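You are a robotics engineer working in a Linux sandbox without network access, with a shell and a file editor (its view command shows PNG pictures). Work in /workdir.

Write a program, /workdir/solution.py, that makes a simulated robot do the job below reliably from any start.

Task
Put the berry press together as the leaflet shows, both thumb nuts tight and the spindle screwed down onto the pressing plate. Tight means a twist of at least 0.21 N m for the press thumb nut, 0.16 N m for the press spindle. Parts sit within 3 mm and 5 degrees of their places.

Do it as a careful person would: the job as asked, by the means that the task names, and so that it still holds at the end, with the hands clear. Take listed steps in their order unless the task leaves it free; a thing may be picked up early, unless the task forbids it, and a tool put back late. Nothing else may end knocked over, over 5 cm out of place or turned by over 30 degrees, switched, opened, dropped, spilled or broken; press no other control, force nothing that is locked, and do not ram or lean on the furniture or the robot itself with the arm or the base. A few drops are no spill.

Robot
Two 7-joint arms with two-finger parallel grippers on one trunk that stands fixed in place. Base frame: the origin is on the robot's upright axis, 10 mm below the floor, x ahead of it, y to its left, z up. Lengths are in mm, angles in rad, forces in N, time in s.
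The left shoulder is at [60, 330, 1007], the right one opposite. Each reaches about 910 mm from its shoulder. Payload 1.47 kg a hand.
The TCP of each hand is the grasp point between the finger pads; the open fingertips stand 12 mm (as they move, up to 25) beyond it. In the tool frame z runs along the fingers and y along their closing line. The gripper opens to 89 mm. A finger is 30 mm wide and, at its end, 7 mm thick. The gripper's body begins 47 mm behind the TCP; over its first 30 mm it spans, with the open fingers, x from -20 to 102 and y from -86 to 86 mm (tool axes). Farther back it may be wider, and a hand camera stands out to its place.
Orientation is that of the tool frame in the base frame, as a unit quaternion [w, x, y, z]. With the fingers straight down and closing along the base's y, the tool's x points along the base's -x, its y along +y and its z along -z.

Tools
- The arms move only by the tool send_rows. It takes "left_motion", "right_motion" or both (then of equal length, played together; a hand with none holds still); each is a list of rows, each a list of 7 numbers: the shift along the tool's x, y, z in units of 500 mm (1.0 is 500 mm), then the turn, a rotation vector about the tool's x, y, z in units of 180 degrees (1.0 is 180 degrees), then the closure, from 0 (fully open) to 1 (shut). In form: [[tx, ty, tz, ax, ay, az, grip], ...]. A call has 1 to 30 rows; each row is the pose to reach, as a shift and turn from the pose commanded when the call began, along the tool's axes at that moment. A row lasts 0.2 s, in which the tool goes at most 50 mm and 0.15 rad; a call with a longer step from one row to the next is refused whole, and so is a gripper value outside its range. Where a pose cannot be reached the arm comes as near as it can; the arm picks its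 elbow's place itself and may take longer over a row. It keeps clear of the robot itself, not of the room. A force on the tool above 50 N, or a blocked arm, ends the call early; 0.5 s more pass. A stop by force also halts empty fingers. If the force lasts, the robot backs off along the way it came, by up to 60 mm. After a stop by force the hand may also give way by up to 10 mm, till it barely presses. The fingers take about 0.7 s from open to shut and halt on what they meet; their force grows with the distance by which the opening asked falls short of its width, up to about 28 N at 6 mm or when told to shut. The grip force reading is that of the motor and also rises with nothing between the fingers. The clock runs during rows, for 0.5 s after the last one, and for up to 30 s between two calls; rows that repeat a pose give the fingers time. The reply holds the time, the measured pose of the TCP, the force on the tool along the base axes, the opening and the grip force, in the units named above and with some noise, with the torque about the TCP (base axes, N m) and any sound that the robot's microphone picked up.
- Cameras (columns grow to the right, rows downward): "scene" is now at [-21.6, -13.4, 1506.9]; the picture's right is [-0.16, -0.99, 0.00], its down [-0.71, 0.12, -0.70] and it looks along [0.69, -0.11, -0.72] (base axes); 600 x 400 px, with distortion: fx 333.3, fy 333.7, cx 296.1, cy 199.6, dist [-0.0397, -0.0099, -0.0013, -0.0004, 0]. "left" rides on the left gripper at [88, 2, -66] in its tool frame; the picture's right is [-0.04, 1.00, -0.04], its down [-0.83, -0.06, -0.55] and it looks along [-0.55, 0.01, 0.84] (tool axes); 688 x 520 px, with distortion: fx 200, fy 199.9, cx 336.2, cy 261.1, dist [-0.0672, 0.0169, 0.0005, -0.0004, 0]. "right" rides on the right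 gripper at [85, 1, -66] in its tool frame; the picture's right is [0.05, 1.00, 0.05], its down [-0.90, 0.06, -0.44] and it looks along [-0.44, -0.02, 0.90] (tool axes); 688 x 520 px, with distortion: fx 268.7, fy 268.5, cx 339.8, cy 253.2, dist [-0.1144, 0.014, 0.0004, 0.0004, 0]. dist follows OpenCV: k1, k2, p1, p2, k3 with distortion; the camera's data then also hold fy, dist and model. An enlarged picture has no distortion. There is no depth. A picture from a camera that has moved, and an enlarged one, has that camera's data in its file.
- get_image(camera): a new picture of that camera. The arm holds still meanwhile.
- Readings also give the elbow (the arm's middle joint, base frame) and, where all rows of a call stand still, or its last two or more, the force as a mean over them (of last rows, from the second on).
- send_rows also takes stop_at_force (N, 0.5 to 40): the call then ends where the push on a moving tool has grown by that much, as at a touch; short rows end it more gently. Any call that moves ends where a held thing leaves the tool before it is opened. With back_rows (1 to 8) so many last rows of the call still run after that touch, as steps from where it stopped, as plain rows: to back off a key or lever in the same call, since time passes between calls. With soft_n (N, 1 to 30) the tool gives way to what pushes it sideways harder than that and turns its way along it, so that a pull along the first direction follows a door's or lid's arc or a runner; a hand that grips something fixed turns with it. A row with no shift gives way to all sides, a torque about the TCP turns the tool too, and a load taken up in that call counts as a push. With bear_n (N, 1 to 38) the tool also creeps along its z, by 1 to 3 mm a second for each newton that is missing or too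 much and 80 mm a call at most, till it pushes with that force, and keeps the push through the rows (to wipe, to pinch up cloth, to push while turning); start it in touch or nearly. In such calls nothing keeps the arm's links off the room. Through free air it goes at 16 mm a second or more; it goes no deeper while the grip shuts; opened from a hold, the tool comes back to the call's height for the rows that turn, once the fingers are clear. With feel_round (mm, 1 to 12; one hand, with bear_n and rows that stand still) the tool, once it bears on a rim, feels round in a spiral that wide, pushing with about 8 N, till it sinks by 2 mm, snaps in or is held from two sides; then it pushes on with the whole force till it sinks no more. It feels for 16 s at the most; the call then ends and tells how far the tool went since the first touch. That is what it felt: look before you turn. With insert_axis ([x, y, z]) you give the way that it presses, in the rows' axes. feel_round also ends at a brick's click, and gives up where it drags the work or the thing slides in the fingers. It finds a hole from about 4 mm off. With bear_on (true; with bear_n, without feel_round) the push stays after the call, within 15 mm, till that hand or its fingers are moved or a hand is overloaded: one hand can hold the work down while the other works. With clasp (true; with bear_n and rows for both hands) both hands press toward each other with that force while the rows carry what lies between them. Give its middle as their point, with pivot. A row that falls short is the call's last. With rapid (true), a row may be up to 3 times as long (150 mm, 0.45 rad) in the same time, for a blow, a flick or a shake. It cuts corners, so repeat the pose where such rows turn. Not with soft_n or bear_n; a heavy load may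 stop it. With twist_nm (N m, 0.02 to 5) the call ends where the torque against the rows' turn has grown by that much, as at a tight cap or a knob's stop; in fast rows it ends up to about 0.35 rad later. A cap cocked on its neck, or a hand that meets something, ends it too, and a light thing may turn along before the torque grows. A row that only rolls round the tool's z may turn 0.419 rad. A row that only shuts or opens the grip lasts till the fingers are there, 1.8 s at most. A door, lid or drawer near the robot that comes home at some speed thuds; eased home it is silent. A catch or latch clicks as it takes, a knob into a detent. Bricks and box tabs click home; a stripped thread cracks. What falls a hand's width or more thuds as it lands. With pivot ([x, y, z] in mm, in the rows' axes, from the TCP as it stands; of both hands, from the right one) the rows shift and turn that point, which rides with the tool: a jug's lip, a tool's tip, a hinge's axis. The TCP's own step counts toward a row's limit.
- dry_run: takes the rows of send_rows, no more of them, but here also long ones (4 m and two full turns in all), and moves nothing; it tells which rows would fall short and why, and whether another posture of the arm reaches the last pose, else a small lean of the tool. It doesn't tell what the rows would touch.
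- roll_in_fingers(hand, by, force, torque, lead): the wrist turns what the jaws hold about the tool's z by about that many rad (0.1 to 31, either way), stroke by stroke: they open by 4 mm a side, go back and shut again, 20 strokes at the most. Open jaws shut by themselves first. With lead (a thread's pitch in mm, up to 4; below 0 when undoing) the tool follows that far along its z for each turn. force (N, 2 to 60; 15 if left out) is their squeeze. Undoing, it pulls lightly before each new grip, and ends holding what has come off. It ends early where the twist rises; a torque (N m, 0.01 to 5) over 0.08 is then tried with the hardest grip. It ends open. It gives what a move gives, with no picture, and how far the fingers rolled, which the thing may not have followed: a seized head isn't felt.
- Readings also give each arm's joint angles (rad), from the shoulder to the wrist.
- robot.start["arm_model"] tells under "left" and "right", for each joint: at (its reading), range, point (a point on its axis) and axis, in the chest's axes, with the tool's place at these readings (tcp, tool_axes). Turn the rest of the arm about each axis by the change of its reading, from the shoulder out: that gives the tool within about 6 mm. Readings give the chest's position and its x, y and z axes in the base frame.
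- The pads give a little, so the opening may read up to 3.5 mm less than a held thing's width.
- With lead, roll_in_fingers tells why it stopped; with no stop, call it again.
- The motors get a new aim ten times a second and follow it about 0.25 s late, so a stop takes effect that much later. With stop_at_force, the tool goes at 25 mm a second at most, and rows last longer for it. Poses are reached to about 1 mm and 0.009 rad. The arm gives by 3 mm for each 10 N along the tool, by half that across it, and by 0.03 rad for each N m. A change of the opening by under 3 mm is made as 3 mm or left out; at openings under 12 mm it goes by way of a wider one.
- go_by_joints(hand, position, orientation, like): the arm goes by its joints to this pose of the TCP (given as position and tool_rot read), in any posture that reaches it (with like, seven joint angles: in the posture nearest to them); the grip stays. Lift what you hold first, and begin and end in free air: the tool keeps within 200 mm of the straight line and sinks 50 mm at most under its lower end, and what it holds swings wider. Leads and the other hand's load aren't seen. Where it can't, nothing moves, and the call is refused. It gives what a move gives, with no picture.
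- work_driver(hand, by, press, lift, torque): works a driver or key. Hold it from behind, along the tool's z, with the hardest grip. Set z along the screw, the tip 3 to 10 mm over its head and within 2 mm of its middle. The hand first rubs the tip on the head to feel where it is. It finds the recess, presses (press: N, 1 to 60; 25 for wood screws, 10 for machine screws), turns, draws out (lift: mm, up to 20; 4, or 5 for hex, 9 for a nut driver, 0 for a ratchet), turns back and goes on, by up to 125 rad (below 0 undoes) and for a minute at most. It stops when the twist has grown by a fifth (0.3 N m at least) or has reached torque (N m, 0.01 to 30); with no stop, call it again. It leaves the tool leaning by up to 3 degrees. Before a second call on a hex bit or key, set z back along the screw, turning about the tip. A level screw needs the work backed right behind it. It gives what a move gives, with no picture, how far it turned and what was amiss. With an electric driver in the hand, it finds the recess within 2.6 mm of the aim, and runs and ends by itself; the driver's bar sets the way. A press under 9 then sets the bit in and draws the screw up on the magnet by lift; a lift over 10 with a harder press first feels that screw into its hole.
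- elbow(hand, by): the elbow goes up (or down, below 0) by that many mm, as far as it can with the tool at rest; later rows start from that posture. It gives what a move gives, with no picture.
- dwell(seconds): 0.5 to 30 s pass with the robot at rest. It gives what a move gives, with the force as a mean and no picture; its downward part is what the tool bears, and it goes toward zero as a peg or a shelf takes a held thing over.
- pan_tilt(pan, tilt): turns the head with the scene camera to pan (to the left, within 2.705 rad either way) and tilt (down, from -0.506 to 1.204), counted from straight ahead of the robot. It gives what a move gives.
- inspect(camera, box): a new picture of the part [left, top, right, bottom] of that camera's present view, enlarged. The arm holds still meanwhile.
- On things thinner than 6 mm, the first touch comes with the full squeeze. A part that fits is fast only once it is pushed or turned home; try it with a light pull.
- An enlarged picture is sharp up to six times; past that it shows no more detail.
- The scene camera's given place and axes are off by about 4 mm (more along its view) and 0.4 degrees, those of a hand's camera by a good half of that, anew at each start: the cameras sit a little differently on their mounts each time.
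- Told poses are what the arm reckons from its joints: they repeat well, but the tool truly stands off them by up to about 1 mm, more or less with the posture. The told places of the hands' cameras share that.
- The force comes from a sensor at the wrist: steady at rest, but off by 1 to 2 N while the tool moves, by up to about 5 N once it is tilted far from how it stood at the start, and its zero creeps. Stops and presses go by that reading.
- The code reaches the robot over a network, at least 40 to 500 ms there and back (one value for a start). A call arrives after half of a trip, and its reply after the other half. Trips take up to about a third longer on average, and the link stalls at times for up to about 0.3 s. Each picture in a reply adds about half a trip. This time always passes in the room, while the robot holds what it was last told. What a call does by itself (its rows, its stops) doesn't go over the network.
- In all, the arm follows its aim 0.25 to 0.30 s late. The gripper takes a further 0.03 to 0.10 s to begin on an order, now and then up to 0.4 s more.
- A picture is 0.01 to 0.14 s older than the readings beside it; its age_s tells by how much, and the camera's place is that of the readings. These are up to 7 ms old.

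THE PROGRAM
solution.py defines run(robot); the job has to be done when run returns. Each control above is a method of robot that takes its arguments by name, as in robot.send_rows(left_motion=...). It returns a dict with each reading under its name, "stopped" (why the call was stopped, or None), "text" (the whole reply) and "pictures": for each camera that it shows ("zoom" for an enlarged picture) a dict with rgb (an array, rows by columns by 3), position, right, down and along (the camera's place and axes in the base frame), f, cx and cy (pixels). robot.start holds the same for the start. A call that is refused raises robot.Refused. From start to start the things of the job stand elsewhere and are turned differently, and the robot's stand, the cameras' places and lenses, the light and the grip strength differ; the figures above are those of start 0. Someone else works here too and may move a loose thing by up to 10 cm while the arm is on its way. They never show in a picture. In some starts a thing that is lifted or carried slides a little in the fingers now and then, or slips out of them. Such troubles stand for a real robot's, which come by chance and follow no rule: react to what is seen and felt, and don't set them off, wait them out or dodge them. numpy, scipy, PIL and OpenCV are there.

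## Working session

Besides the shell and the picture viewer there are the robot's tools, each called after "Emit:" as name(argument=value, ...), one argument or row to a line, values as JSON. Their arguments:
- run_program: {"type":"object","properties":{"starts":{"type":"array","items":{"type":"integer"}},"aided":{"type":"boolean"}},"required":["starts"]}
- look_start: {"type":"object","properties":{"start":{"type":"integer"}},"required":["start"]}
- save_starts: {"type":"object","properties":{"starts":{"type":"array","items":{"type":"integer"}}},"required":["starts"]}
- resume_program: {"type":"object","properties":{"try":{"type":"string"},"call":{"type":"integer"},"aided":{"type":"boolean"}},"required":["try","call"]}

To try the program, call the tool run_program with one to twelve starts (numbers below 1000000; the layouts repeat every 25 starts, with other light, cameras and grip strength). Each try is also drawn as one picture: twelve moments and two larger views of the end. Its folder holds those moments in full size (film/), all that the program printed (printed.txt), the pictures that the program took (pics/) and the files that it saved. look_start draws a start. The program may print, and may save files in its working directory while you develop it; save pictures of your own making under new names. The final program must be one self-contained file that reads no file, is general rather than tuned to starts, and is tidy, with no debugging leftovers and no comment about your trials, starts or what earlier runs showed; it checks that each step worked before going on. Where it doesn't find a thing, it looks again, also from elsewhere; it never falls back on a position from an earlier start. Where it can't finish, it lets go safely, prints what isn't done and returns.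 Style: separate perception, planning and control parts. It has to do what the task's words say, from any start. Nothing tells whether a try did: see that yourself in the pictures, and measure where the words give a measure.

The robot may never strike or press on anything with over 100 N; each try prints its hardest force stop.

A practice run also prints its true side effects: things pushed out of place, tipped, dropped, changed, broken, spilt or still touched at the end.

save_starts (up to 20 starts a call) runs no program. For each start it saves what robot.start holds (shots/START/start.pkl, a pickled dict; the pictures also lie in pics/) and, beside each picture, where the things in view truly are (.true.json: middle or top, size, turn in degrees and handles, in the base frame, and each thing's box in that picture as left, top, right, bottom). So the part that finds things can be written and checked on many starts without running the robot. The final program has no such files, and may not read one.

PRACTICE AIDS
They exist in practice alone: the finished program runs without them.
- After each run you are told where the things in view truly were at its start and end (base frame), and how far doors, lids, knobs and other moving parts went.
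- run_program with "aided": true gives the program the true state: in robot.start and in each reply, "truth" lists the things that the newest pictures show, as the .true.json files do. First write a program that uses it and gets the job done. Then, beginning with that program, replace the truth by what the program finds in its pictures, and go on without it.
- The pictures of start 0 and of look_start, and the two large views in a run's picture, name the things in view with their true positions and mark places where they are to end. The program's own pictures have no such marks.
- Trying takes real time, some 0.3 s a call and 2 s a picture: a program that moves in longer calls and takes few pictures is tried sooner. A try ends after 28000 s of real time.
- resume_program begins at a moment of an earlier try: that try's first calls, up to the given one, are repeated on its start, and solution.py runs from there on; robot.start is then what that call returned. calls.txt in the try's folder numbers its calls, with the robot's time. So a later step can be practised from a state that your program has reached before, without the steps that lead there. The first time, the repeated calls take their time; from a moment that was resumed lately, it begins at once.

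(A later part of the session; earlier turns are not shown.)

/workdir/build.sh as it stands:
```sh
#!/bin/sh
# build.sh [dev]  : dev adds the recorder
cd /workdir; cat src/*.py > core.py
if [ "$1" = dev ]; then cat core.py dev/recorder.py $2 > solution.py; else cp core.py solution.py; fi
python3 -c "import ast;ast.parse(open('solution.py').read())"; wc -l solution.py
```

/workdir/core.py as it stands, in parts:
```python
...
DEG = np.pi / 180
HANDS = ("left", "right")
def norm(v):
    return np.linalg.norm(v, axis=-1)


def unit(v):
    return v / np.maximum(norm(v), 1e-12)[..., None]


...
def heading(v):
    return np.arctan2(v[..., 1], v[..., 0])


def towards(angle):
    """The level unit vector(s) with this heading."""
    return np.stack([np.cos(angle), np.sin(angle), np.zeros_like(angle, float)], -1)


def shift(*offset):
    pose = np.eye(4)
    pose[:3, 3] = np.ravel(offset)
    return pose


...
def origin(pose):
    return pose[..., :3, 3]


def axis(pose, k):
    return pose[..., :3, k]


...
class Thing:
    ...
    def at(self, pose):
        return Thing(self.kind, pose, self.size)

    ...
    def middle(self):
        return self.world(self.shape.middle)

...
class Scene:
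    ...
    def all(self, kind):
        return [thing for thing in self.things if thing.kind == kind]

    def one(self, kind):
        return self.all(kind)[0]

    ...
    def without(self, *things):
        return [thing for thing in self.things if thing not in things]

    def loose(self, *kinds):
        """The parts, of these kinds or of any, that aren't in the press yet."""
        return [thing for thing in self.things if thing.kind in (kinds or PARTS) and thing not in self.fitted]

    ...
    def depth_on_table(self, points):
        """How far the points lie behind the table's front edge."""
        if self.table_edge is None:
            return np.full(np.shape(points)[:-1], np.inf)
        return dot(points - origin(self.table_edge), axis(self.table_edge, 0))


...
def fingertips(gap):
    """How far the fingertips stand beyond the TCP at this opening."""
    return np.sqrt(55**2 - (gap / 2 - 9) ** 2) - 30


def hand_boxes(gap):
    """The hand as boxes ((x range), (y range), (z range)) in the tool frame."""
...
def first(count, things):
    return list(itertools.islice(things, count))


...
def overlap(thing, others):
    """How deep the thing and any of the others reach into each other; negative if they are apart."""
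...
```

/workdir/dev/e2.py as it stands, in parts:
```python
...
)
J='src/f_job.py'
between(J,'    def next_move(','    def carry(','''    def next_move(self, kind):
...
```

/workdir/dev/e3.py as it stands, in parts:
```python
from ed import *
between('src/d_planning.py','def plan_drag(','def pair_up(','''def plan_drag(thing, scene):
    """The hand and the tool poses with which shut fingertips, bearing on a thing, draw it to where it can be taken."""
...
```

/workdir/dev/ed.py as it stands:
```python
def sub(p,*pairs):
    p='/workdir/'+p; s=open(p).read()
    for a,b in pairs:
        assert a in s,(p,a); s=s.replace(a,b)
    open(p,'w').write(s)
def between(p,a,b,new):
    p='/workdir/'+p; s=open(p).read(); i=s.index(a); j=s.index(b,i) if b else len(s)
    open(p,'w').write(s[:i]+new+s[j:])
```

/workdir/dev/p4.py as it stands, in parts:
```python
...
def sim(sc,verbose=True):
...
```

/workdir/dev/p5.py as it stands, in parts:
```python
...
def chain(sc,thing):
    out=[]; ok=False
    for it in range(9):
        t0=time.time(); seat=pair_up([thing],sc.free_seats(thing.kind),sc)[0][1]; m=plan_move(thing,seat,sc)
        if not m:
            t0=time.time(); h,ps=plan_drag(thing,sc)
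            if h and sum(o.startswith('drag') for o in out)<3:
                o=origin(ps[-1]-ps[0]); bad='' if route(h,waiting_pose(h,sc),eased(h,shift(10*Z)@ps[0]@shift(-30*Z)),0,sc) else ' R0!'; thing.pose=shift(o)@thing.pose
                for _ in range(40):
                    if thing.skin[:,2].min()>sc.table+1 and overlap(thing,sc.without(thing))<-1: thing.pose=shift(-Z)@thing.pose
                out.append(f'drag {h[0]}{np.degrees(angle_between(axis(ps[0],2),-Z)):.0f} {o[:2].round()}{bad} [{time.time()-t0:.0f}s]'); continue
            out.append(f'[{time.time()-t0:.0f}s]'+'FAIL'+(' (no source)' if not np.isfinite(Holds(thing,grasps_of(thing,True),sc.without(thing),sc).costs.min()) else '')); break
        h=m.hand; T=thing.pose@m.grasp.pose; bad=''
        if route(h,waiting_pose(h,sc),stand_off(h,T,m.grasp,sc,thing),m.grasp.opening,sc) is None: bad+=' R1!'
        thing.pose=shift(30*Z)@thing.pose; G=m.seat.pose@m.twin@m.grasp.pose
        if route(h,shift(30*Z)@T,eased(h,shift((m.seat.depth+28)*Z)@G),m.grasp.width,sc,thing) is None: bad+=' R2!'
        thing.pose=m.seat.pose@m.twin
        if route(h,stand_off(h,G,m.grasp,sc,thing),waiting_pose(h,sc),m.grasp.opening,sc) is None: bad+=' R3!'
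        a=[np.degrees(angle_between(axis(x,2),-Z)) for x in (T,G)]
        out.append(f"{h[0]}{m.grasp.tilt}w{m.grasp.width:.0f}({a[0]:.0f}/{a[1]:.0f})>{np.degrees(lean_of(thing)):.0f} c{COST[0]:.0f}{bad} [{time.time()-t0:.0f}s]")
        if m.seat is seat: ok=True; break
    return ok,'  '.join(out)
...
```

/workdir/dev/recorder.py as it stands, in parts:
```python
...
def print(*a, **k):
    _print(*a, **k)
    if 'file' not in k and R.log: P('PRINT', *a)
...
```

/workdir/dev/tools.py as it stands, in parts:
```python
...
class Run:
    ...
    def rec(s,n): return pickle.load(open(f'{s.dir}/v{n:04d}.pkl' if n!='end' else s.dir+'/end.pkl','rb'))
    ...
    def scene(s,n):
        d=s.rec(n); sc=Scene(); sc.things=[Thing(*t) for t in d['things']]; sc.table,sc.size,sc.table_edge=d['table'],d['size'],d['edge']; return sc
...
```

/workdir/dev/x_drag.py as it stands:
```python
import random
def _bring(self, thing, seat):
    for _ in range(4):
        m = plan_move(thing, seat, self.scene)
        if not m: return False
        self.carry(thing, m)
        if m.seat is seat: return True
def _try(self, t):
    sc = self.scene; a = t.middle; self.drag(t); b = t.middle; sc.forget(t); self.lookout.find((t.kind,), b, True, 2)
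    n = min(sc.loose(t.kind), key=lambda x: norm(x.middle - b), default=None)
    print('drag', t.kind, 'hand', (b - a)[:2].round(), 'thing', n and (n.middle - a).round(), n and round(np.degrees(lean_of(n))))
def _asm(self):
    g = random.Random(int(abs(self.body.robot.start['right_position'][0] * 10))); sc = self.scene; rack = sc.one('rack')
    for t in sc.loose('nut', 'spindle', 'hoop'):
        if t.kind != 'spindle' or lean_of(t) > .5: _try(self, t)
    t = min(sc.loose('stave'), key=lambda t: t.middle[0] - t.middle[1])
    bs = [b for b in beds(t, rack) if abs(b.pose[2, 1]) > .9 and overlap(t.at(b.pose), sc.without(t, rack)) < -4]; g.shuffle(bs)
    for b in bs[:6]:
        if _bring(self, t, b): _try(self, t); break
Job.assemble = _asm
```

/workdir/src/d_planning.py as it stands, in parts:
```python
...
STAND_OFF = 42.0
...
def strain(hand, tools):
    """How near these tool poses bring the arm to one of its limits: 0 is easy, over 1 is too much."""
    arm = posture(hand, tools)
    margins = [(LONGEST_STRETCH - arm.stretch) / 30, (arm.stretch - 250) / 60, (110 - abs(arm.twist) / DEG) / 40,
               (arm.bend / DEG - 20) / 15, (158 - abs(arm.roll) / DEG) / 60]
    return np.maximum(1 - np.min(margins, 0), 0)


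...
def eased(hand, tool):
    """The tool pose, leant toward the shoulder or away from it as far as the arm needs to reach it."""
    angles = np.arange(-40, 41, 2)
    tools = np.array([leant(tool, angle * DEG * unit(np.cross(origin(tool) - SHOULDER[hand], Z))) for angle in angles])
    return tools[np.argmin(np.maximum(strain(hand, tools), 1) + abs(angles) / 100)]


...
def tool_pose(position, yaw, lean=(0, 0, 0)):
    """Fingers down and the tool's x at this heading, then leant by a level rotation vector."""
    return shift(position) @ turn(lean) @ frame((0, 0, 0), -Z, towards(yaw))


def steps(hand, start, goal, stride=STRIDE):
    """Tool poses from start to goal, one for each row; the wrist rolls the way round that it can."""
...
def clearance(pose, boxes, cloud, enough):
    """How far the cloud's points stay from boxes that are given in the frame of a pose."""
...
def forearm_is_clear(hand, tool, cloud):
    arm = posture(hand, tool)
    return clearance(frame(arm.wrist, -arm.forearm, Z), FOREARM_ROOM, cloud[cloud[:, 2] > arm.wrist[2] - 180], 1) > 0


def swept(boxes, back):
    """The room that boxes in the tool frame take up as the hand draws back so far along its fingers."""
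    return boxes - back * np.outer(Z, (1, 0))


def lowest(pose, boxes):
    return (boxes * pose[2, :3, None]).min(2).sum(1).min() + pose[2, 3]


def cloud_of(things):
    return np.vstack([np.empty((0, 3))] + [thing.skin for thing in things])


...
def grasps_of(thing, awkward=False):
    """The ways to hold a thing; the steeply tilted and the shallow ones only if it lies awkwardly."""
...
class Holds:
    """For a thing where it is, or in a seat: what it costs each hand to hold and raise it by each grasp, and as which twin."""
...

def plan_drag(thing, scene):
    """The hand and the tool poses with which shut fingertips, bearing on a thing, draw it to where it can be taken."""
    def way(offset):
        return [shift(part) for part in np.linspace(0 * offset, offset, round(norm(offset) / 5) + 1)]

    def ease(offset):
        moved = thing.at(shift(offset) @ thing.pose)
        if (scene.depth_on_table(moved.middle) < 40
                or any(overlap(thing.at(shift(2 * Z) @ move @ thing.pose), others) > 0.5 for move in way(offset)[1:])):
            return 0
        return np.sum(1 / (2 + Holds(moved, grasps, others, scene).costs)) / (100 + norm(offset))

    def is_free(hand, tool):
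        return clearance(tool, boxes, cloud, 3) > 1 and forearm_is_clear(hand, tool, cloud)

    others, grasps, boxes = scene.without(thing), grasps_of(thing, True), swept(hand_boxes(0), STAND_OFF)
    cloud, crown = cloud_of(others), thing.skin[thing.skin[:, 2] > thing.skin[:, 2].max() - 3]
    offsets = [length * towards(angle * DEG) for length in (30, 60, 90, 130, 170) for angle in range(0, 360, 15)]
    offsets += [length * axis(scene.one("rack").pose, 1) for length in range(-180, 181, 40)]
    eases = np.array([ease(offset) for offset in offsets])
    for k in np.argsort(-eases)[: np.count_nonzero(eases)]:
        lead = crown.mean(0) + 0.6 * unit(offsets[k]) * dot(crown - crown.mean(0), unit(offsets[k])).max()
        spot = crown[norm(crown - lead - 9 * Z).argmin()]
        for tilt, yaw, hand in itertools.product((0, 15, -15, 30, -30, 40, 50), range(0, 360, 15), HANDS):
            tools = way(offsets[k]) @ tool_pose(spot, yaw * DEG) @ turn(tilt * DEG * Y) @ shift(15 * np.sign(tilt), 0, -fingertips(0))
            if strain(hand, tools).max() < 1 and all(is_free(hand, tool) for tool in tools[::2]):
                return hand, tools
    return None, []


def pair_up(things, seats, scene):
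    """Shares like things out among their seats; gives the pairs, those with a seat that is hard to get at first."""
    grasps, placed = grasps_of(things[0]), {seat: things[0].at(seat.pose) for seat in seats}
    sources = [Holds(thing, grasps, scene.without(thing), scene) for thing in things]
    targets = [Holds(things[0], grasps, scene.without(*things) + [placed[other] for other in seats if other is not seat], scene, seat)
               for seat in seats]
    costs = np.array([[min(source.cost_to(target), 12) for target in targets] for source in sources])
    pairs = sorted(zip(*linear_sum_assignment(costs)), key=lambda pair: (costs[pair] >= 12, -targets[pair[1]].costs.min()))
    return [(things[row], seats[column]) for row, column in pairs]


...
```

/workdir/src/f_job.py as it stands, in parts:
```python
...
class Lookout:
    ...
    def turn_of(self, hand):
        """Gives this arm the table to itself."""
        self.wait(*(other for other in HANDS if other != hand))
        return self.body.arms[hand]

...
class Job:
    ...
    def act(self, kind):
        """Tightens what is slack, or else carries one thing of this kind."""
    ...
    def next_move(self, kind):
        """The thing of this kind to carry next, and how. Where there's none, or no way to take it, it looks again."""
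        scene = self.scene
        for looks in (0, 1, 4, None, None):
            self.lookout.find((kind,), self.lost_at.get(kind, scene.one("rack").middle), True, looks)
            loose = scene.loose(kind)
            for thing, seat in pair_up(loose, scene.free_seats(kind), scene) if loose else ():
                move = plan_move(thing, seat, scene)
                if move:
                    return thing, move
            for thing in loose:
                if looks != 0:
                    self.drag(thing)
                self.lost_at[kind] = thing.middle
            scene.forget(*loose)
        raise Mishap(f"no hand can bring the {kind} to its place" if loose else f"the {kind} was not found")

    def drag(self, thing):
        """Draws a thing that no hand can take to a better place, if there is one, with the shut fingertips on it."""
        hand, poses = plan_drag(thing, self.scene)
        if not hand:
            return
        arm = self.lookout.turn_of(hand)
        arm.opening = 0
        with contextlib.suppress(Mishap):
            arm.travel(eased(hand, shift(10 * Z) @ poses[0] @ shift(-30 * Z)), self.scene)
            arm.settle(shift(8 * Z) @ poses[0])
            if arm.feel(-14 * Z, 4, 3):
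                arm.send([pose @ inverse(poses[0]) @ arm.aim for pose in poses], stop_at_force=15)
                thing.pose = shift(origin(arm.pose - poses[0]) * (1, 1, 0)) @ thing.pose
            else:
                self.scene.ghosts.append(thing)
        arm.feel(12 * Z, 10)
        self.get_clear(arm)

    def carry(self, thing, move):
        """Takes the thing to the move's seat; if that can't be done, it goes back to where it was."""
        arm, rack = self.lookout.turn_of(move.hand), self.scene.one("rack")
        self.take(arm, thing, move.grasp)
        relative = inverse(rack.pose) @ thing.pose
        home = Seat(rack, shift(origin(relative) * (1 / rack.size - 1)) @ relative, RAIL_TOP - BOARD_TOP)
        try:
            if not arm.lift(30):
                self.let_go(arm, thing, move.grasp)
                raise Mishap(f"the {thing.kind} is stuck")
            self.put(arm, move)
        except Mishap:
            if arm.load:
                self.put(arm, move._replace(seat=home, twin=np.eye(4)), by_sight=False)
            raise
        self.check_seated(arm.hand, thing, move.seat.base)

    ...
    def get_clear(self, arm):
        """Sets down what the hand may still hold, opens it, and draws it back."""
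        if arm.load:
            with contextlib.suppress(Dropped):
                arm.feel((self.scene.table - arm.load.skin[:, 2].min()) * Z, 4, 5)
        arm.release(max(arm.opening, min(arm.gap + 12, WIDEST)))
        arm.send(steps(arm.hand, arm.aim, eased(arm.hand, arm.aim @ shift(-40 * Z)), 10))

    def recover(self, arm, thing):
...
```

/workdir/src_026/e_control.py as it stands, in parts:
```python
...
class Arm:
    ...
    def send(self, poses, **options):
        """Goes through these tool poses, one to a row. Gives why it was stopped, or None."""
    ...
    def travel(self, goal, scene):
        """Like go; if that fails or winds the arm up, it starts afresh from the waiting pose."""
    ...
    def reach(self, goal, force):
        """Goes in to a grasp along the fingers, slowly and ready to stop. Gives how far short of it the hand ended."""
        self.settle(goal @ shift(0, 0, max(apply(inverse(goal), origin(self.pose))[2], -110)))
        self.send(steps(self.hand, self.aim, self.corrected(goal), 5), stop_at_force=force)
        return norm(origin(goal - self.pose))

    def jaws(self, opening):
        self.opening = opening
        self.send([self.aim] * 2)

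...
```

```bash
cd /workdir/dev && cat > e4.py <<'EOF'
from ed import *
between('src/d_planning.py','def plan_drag(','def pair_up(','''def slide(offset):
    """Shifts that grow in short steps up to the offset."""
    return np.array([shift(part) for part in np.linspace(0 * offset, offset, round(norm(offset) / 5) + 1)])


def better_places(thing, scene):
    """Level offsets by which a thing can slide freely to where a hand could take it; the best first."""
    def ease(offset):
        moved = thing.at(shift(offset) @ thing.pose)
        if (scene.depth_on_table(moved.middle) < 45
                or any(overlap(thing.at(pose), others) > 0.5 for pose in slide(offset)[1:] @ shift(2 * Z) @ thing.pose)):
            return 0
        return np.sum(1 / (2 + Holds(moved, grasps, others, scene).costs)) / (100 + norm(offset))

    others, grasps = scene.without(thing), grasps_of(thing, True)
    directions = towards(heading(axis(scene.one("rack").pose, 0)) + np.arange(0, 360, 15) * DEG)
    offsets = np.vstack([length * directions for length in (30, 60, 90, 130, 170)])
    eases = np.array([ease(offset) for offset in offsets])
    return offsets[np.argsort(-eases)[: np.count_nonzero(eases)]]


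def plan_push(thing, scene):
    """The hand and the tool poses with which its shut fingers push a thing to where it can be taken, if there's a way."""
    def behind(tool, height, ahead):
        tool = shift(*thing.middle[:2], height - lowest(tool, boxes)) @ tool
        tools = slide(160 * ahead) @ shift(-160 * ahead) @ tool
        return next((tool for tool in tools if clearance(tool, boxes, skin, 9) < 8), tool)

    def is_free(hand, tool):
        return clearance(tool, boxes, cloud, 3) > 1 and forearm_is_clear(hand, tool, cloud)

    skin, cloud, boxes = thing.skin, cloud_of(scene.without(thing)), swept(hand_boxes(0), STAND_OFF)
    leans = [0 * Z] + [tilt * DEG * towards(angle * DEG) for tilt in (18, 36) for angle in range(0, 360, 45)]
    heights = np.arange(skin[:, 2].min() + 3, skin[:, 2].max() - 2, 10.5)[:3]
    for offset, lean, yaw, height in itertools.product(better_places(thing, scene), leans, (90, 270, 0, 180), heights):
        tips_first = tool_pose((0, 0, 0), heading(offset) + yaw * DEG, lean) @ shift(-fingertips(0) * Z)
        tools = slide(offset + 6 * unit(offset)) @ behind(tips_first, height, unit(offset))
        for hand in HANDS:
            if strain(hand, tools).max() < 1 and all(is_free(hand, tool) for tool in tools[::2]):
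                return hand, tools
    return None, []


''')
between('src/f_job.py','    def drag(','    def carry(','''    def push(self, thing):
        """Pushes a thing that no hand can take to a better place, if there is one."""
        hand, poses = plan_push(thing, self.scene)
        if not hand:
            return
        arm = self.lookout.turn_of(hand)
        arm.opening = 0
        with contextlib.suppress(Mishap):
            arm.travel(eased(hand, poses[0] @ shift(-STAND_OFF * Z)), self.scene)
            if arm.reach(poses[0], 5) < 3.5:
                arm.send(poses, stop_at_force=7)
                thing.pose = shift(origin(arm.pose - poses[0]) * (1, 1, 0)) @ thing.pose
        arm.draw_back()

''')
sub('src/f_job.py',('self.drag(thing)','self.push(thing)'),
('''        arm.send(steps(arm.hand, arm.aim, eased(arm.hand, arm.aim @ shift(-40 * Z)), 10))
''','''        arm.draw_back()
'''))
sub('src/e_control.py',('''    def jaws(self''','''    def draw_back(self):
        self.send(steps(self.hand, self.aim, eased(self.hand, self.aim @ shift(-STAND_OFF * Z)), 10))

    def jaws(self'''))
sub('dev/p5.py',('plan_drag','plan_push'),('shift(10*Z)@ps[0]@shift(-30*Z)','ps[0]@shift(-42*Z)'),('thing.pose=shift(o)@','thing.pose=shift(o-6*unit(o))@'))
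sub('dev/recorder.py',('plan_drag','plan_push'))
sub('dev/x_drag.py',('self.drag(t)','self.push(t)'),("""    t = min(sc.loose('stave')""","""    for _ in range(4): self.act('stave')
    t = min(sc.loose('stave')"""),("'nut', 'spindle', 'hoop'","'nut', 'spindle'"),('bs[:6]','bs[:12]'))
EOF
python3 e4.py && cd .. && ./build.sh dev dev/x_drag.py && cd dev; export OMP_NUM_THREADS=1 OPENBLAS_NUM_THREADS=1; (timeout 560 python3 p5.py cases24.pkl 25:333 28:455 28:709  > ../v/c24.txt 2>&1 &) ; timeout 200 python3 p5.py cases27.pkl 79:587;  timeout 350 python3 p5.py cases24.pkl 31:172 35:352;  cat ../v/c24.txt
```

```text
2063 solution.py
79:587 nut drag l0 [-15. 175.] [2s]  l-120w28(30/32)>90 c13 [15s]  l-32w28(58/32)>0 c6 [1s]
31:172 stave drag l36 [-36.  -1.] [14s]  [16s]FAIL
35:352 stave drag r36 [94. 18.] [15s]  l-45w37(45/45)>90 c18 [16s]  r70w37(20/70)>0 c11 [4s]  r7w9(7/7)>0 c1 [0s]
25:333 stave [7s]FAIL (no source)
28:455 stave drag r18 [10. 35.] [2s]  r89w39(1/1)>90 c15 [9s]  l45w39(45/45)>0 c7 [3s]  r0w10(0/0)>0 c0 [1s]
28:709 plate [19s]FAIL (no source)
```

Emit:
run_program(
  starts=[78,81,85],
  aided=true,
)

```text
start 78: the program ran to its end; ended at 663 s after 296 calls; force stops 0; side effects: none; picture: runs/029_start78/film.png
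truly, at the start (base frame, mm): press pan middle [738.0, -233.0, 831.0], turned -87.0 degrees; basket stave middle [550.0, 76.0, 792.0], turned 89.0 degrees; basket stave middle [548.0, -8.0, 792.0], turned 89.0 degrees; basket stave middle [595.0, 75.0, 792.0], turned -90.0 degrees; basket stave middle [593.0, -9.0, 792.0], turned 89.0 degrees; basket stave middle [639.0, 74.0, 792.0], turned -91.0 degrees; basket stave middle [637.0, -10.0, 792.0], turned -91.0 degrees; basket stave middle [683.0, 73.0, 792.0], turned -91.0 degrees; basket stave middle [682.0, -11.0, 792.0], turned -91.0 degrees; basket hoop middle [652.0, -586.0, 753.0], turned -94.0 degrees; pressing plate middle [666.0, -435.0, 793.0], turned -94.0 degrees; press beam middle [523.0, -499.0, 766.0], turned 88.0 degrees; press thumb nut middle [577.0, 251.0, 739.0], turned 173.0 degrees; press thumb nut middle [642.0, 243.0, 739.0], turned 105.0 degrees; press spindle middle [535.0, 163.0, 754.0], turned 149.0 degrees; stave board middle [649.0, 59.0, 754.0], turned -91.0 degrees
truly, at the end (base frame, mm): press pan middle [574.0, -205.0, 831.0], turned -101.0 degrees; basket stave middle [645.0, -195.0, 823.0], turned -78.0 degrees; basket stave middle [530.0, -219.0, 823.0], turned 102.0 degrees; basket stave middle [635.0, 170.0, 748.0], turned -47.0 degrees; basket stave middle [593.0, -9.0, 792.0], turned 89.0 degrees; basket stave middle [555.0, -257.0, 823.0], turned 147.0 degrees; basket stave middle [637.0, -10.0, 792.0], turned -91.0 degrees; basket stave middle [683.0, 73.0, 792.0], turned -91.0 degrees; basket stave middle [538.0, -174.0, 823.0], turned -123.0 degrees; basket hoop middle [652.0, -586.0, 753.0], turned -94.0 degrees; pressing plate middle [666.0, -435.0, 793.0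], turned -94.0 degrees; press beam middle [523.0, -499.0, 766.0], turned 88.0 degrees; press thumb nut middle [582.0, 317.0, 739.0], turned 172.0 degrees; press thumb nut middle [616.0, 258.0, 739.0], turned 114.0 degrees; press spindle middle [536.0, 165.0, 754.0], turned 120.0 degrees; hoop board middle [615.0, -517.0, 742.0], turned -94.0 degrees
drag spindle hand [ 1. 20.] thing [ 1.  2. -0.] 68
drag nut hand [-32.  18.] thing [-25.  15.   0.] 1
drag nut hand [-27. -25.] thing [39.  7.  0.] 1
drag stave hand [-17.  32.] thing [-10.  15.  -0.] 90
Not done: 4 x stave not in place, 1 x hoop not in place, 1 x plate not in place, 1 x beam not in place, 2 x nut not in place, 1 x spindle not in place
real 869s cpu 103s

start 81: the program ran to its end; ended at 498 s after 239 calls; force stops 0; side effects: none; picture: runs/029_start81/film.png
truly, at the start (base frame, mm): press pan middle [822.0, -138.0, 833.0], turned -89.0 degrees; basket stave middle [592.0, 182.0, 796.0], turned 91.0 degrees; basket stave middle [592.0, 104.0, 796.0], turned 91.0 degrees; basket stave middle [633.0, 183.0, 796.0], turned 91.0 degrees; basket stave middle [634.0, 104.0, 796.0], turned 91.0 degrees; basket stave middle [675.0, 183.0, 796.0], turned -89.0 degrees; basket stave middle [676.0, 105.0, 796.0], turned -89.0 degrees; basket stave middle [716.0, 184.0, 796.0], turned -89.0 degrees; basket stave middle [717.0, 105.0, 796.0], turned -89.0 degrees; basket hoop middle [730.0, -517.0, 760.0], turned -96.0 degrees; pressing plate middle [750.0, -347.0, 798.0], turned -96.0 degrees; press beam middle [626.0, -424.0, 772.0], turned 91.0 degrees; press thumb nut middle [678.0, 304.0, 747.0], turned 72.0 degrees; press thumb nut middle [721.0, 252.0, 758.0], turned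 -43.0 degrees; press spindle middle [585.0, 280.0, 760.0], turned 104.0 degrees
truly, at the end (base frame, mm): press pan middle [601.0, -89.0, 833.0], turned -104.0 degrees; basket stave middle [569.0, -59.0, 825.0], turned 54.0 degrees; basket stave middle [592.0, 104.0, 796.0], turned 91.0 degrees; basket stave middle [633.0, 183.0, 796.0], turned 91.0 degrees; basket stave middle [634.0, 104.0, 796.0], turned 91.0 degrees; basket stave middle [604.0, -37.0, 825.0], turned 9.0 degrees; basket stave middle [676.0, 105.0, 796.0], turned -89.0 degrees; basket stave middle [581.0, -136.0, 825.0], turned -36.0 degrees; basket stave middle [668.0, -83.0, 825.0], turned -81.0 degrees; basket hoop middle [730.0, -517.0, 760.0], turned -96.0 degrees; pressing plate middle [750.0, -347.0, 798.0], turned -96.0 degrees; press beam middle [626.0, -424.0, 772.0], turned 91.0 degrees; press thumb nut middle [652.0, 315.0, 747.0], turned 73.0 degrees; press thumb nut middle [721.0, 252.0, 758.0], turned -43.0 degrees; press spindle middle [594.0, 297.0, 760.0], turned 71.0 degrees; hoop board middle [694.0, -438.0, 750.0], turned -96.0 degrees
drag spindle hand [-2. 38.] thing [10. 16.  0.] 66
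drag nut hand [0. 0.] thing [-1.  0.  1.] 1
drag nut hand [-33.  18.] thing [-26.  11.   0.] 1
Not done: 4 x stave not in place, 1 x hoop not in place, 1 x plate not in place, 1 x beam not in place, 2 x nut not in place, 1 x spindle not in place
real 687s cpu 97s

start 85: the program ran to its end; ended at 530 s after 247 calls; force stops 0; side effects: none; picture: runs/029_start85/film.png
truly, at the start (base frame, mm): press pan middle [781.0, -39.0, 834.0], turned -72.0 degrees; basket stave middle [548.0, 250.0, 798.0], turned -94.0 degrees; basket stave middle [542.0, 166.0, 798.0], turned 86.0 degrees; basket stave middle [590.0, 247.0, 798.0], turned -94.0 degrees; basket stave middle [584.0, 169.0, 798.0], turned -92.0 degrees; basket stave middle [631.0, 244.0, 798.0], turned -94.0 degrees; basket stave middle [625.0, 166.0, 798.0], turned -94.0 degrees; basket stave middle [673.0, 241.0, 798.0], turned -94.0 degrees; basket stave middle [667.0, 162.0, 798.0], turned -94.0 degrees; basket hoop middle [736.0, -407.0, 761.0], turned -84.0 degrees; pressing plate middle [708.0, -268.0, 798.0], turned 106.0 degrees; press beam middle [589.0, -349.0, 770.0], turned 81.0 degrees; press thumb nut middle [537.0, 384.0, 748.0], turned -77.0 degrees; press thumb nut middle [520.0, 305.0, 750.0], turned -80.0 degrees; press spindle middle [689.0, 427.0, 756.0], turned -90.0 degrees; stave board middle [639.0, 229.0, 762.0], turned -94.0 degrees
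truly, at the end (base frame, mm): press pan middle [584.0, -56.0, 834.0], turned -84.0 degrees; basket stave middle [646.0, -28.0, 827.0], turned -61.0 degrees; basket stave middle [542.0, 166.0, 798.0], turned 86.0 degrees; basket stave middle [590.0, 247.0, 798.0], turned -94.0 degrees; basket stave middle [584.0, 169.0, 798.0], turned -92.0 degrees; basket stave middle [544.0, -39.0, 827.0], turned -106.0 degrees; basket stave middle [625.0, 166.0, 798.0], turned -94.0 degrees; basket stave middle [582.0, -107.0, 827.0], turned -17.0 degrees; basket stave middle [570.0, -6.0, 827.0], turned -151.0 degrees; basket hoop middle [736.0, -407.0, 761.0], turned -84.0 degrees; pressing plate middle [708.0, -268.0, 798.0], turned 106.0 degrees; press beam middle [589.0, -349.0, 770.0], turned 81.0 degrees; press thumb nut middle [509.0, 377.0, 748.0], turned -68.0 degrees; press thumb nut middle [512.0, 280.0, 748.0], turned -88.0 degrees; press spindle middle [666.0, 423.0, 755.0], turned -108.0 degrees
drag spindle hand [-33. -16.] thing [-22.  -4.  -0.] 76
drag nut hand [-12. -35.] thing [ -7. -25.  -2.] 1
drag nut hand [-38.  -5.] thing [-29.  -6.  -0.] 0
Not done: 4 x stave not in place, 1 x hoop not in place, 1 x plate not in place, 1 x beam not in place, 2 x nut not in place, 1 x spindle not in place
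real 775s cpu 145s
```

```bash
cd /workdir/dev && cat > p7.py <<'EOF'
from p4 import *
for d in sorted(glob.glob('../runs/'+sys.argv[1])):
    r=Run(d[8:]); n=next(n for n in r.ns if 'take>measure' in r.rec(n)['where']); print(d[8:],end=' '); sim(r.scene(n))
EOF
export OMP_NUM_THREADS=1 OPENBLAS_NUM_THREADS=1; python3 p7.py '026_*'; cd .. && ./build.sh dev
```

```text
026_start50 st:l21 st:l7 st:l0 st:l7 st:l7 st:l0 st:r14 st:r0 ho:r0 pl:r8 be:r0 nu:l0 nu:l24 screw r525 screw l624 sp:l32 screw r590
026_start52 st:l7 st:l0 st:l7 st:l0 st:l0 st:r14 st:l0 st:r0 ho:r0 pl:r0 be:r0 nu:l0 nu:l24 screw l574 screw r540 sp:l-16 screw r585
026_start53 st:r7 st:l14 st:r0 st:r0 st:r0 st:r0 st:r7 st:r0 ho:r0 pl:r0 be:r0 nu:r24 nu:l8 screw r544 screw r477 sp:l42 screw r524
026_start60 st:l7 st:l0 st:l0 st:l7 st:l0 st:r14 st:l0 st:r0 ho:r0 pl:r0 be:r0 nu:l-24 nu:l0 screw r536 screw l556 sp:l72 screw r576
026_start61 st:r7 st:r0 st:r7 st:r0 st:l14 st:r0 st:r0 st:r0 ho:r0 pl:r0 be:r0 nu:r16 nu:r8 screw r551 screw r467 sp:r-16 screw r524
026_start62 st:r7 st:l14 st:r7 st:r0 st:l14 st:r0 st:r0 st:r0 ho:r0 pl:r0 be:r0 nu:l16 nu:r24 screw r575 screw r466 sp:l52 screw r534
026_start76 st:l7 st:l0 st:l0 st:l0 st:l0 st:r0 st:l0(rest) st:l7 st:r0 ho:r0 pl:r8 be:r0 nu:l16 nu:l0 screw r504 screw l592 sp:l95(rest)[4s] sp:l32 screw r571
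026_start80 st:l0 st:r0 st:r7 st:r0 st:l7 st:r0 st:r0 st:l12(rest) st:r0 ho:r0 pl:r0 be:r0 nu:l16 nu:l24 screw r573 screw r443 sp:l-52 screw r524
2042 solution.py
```

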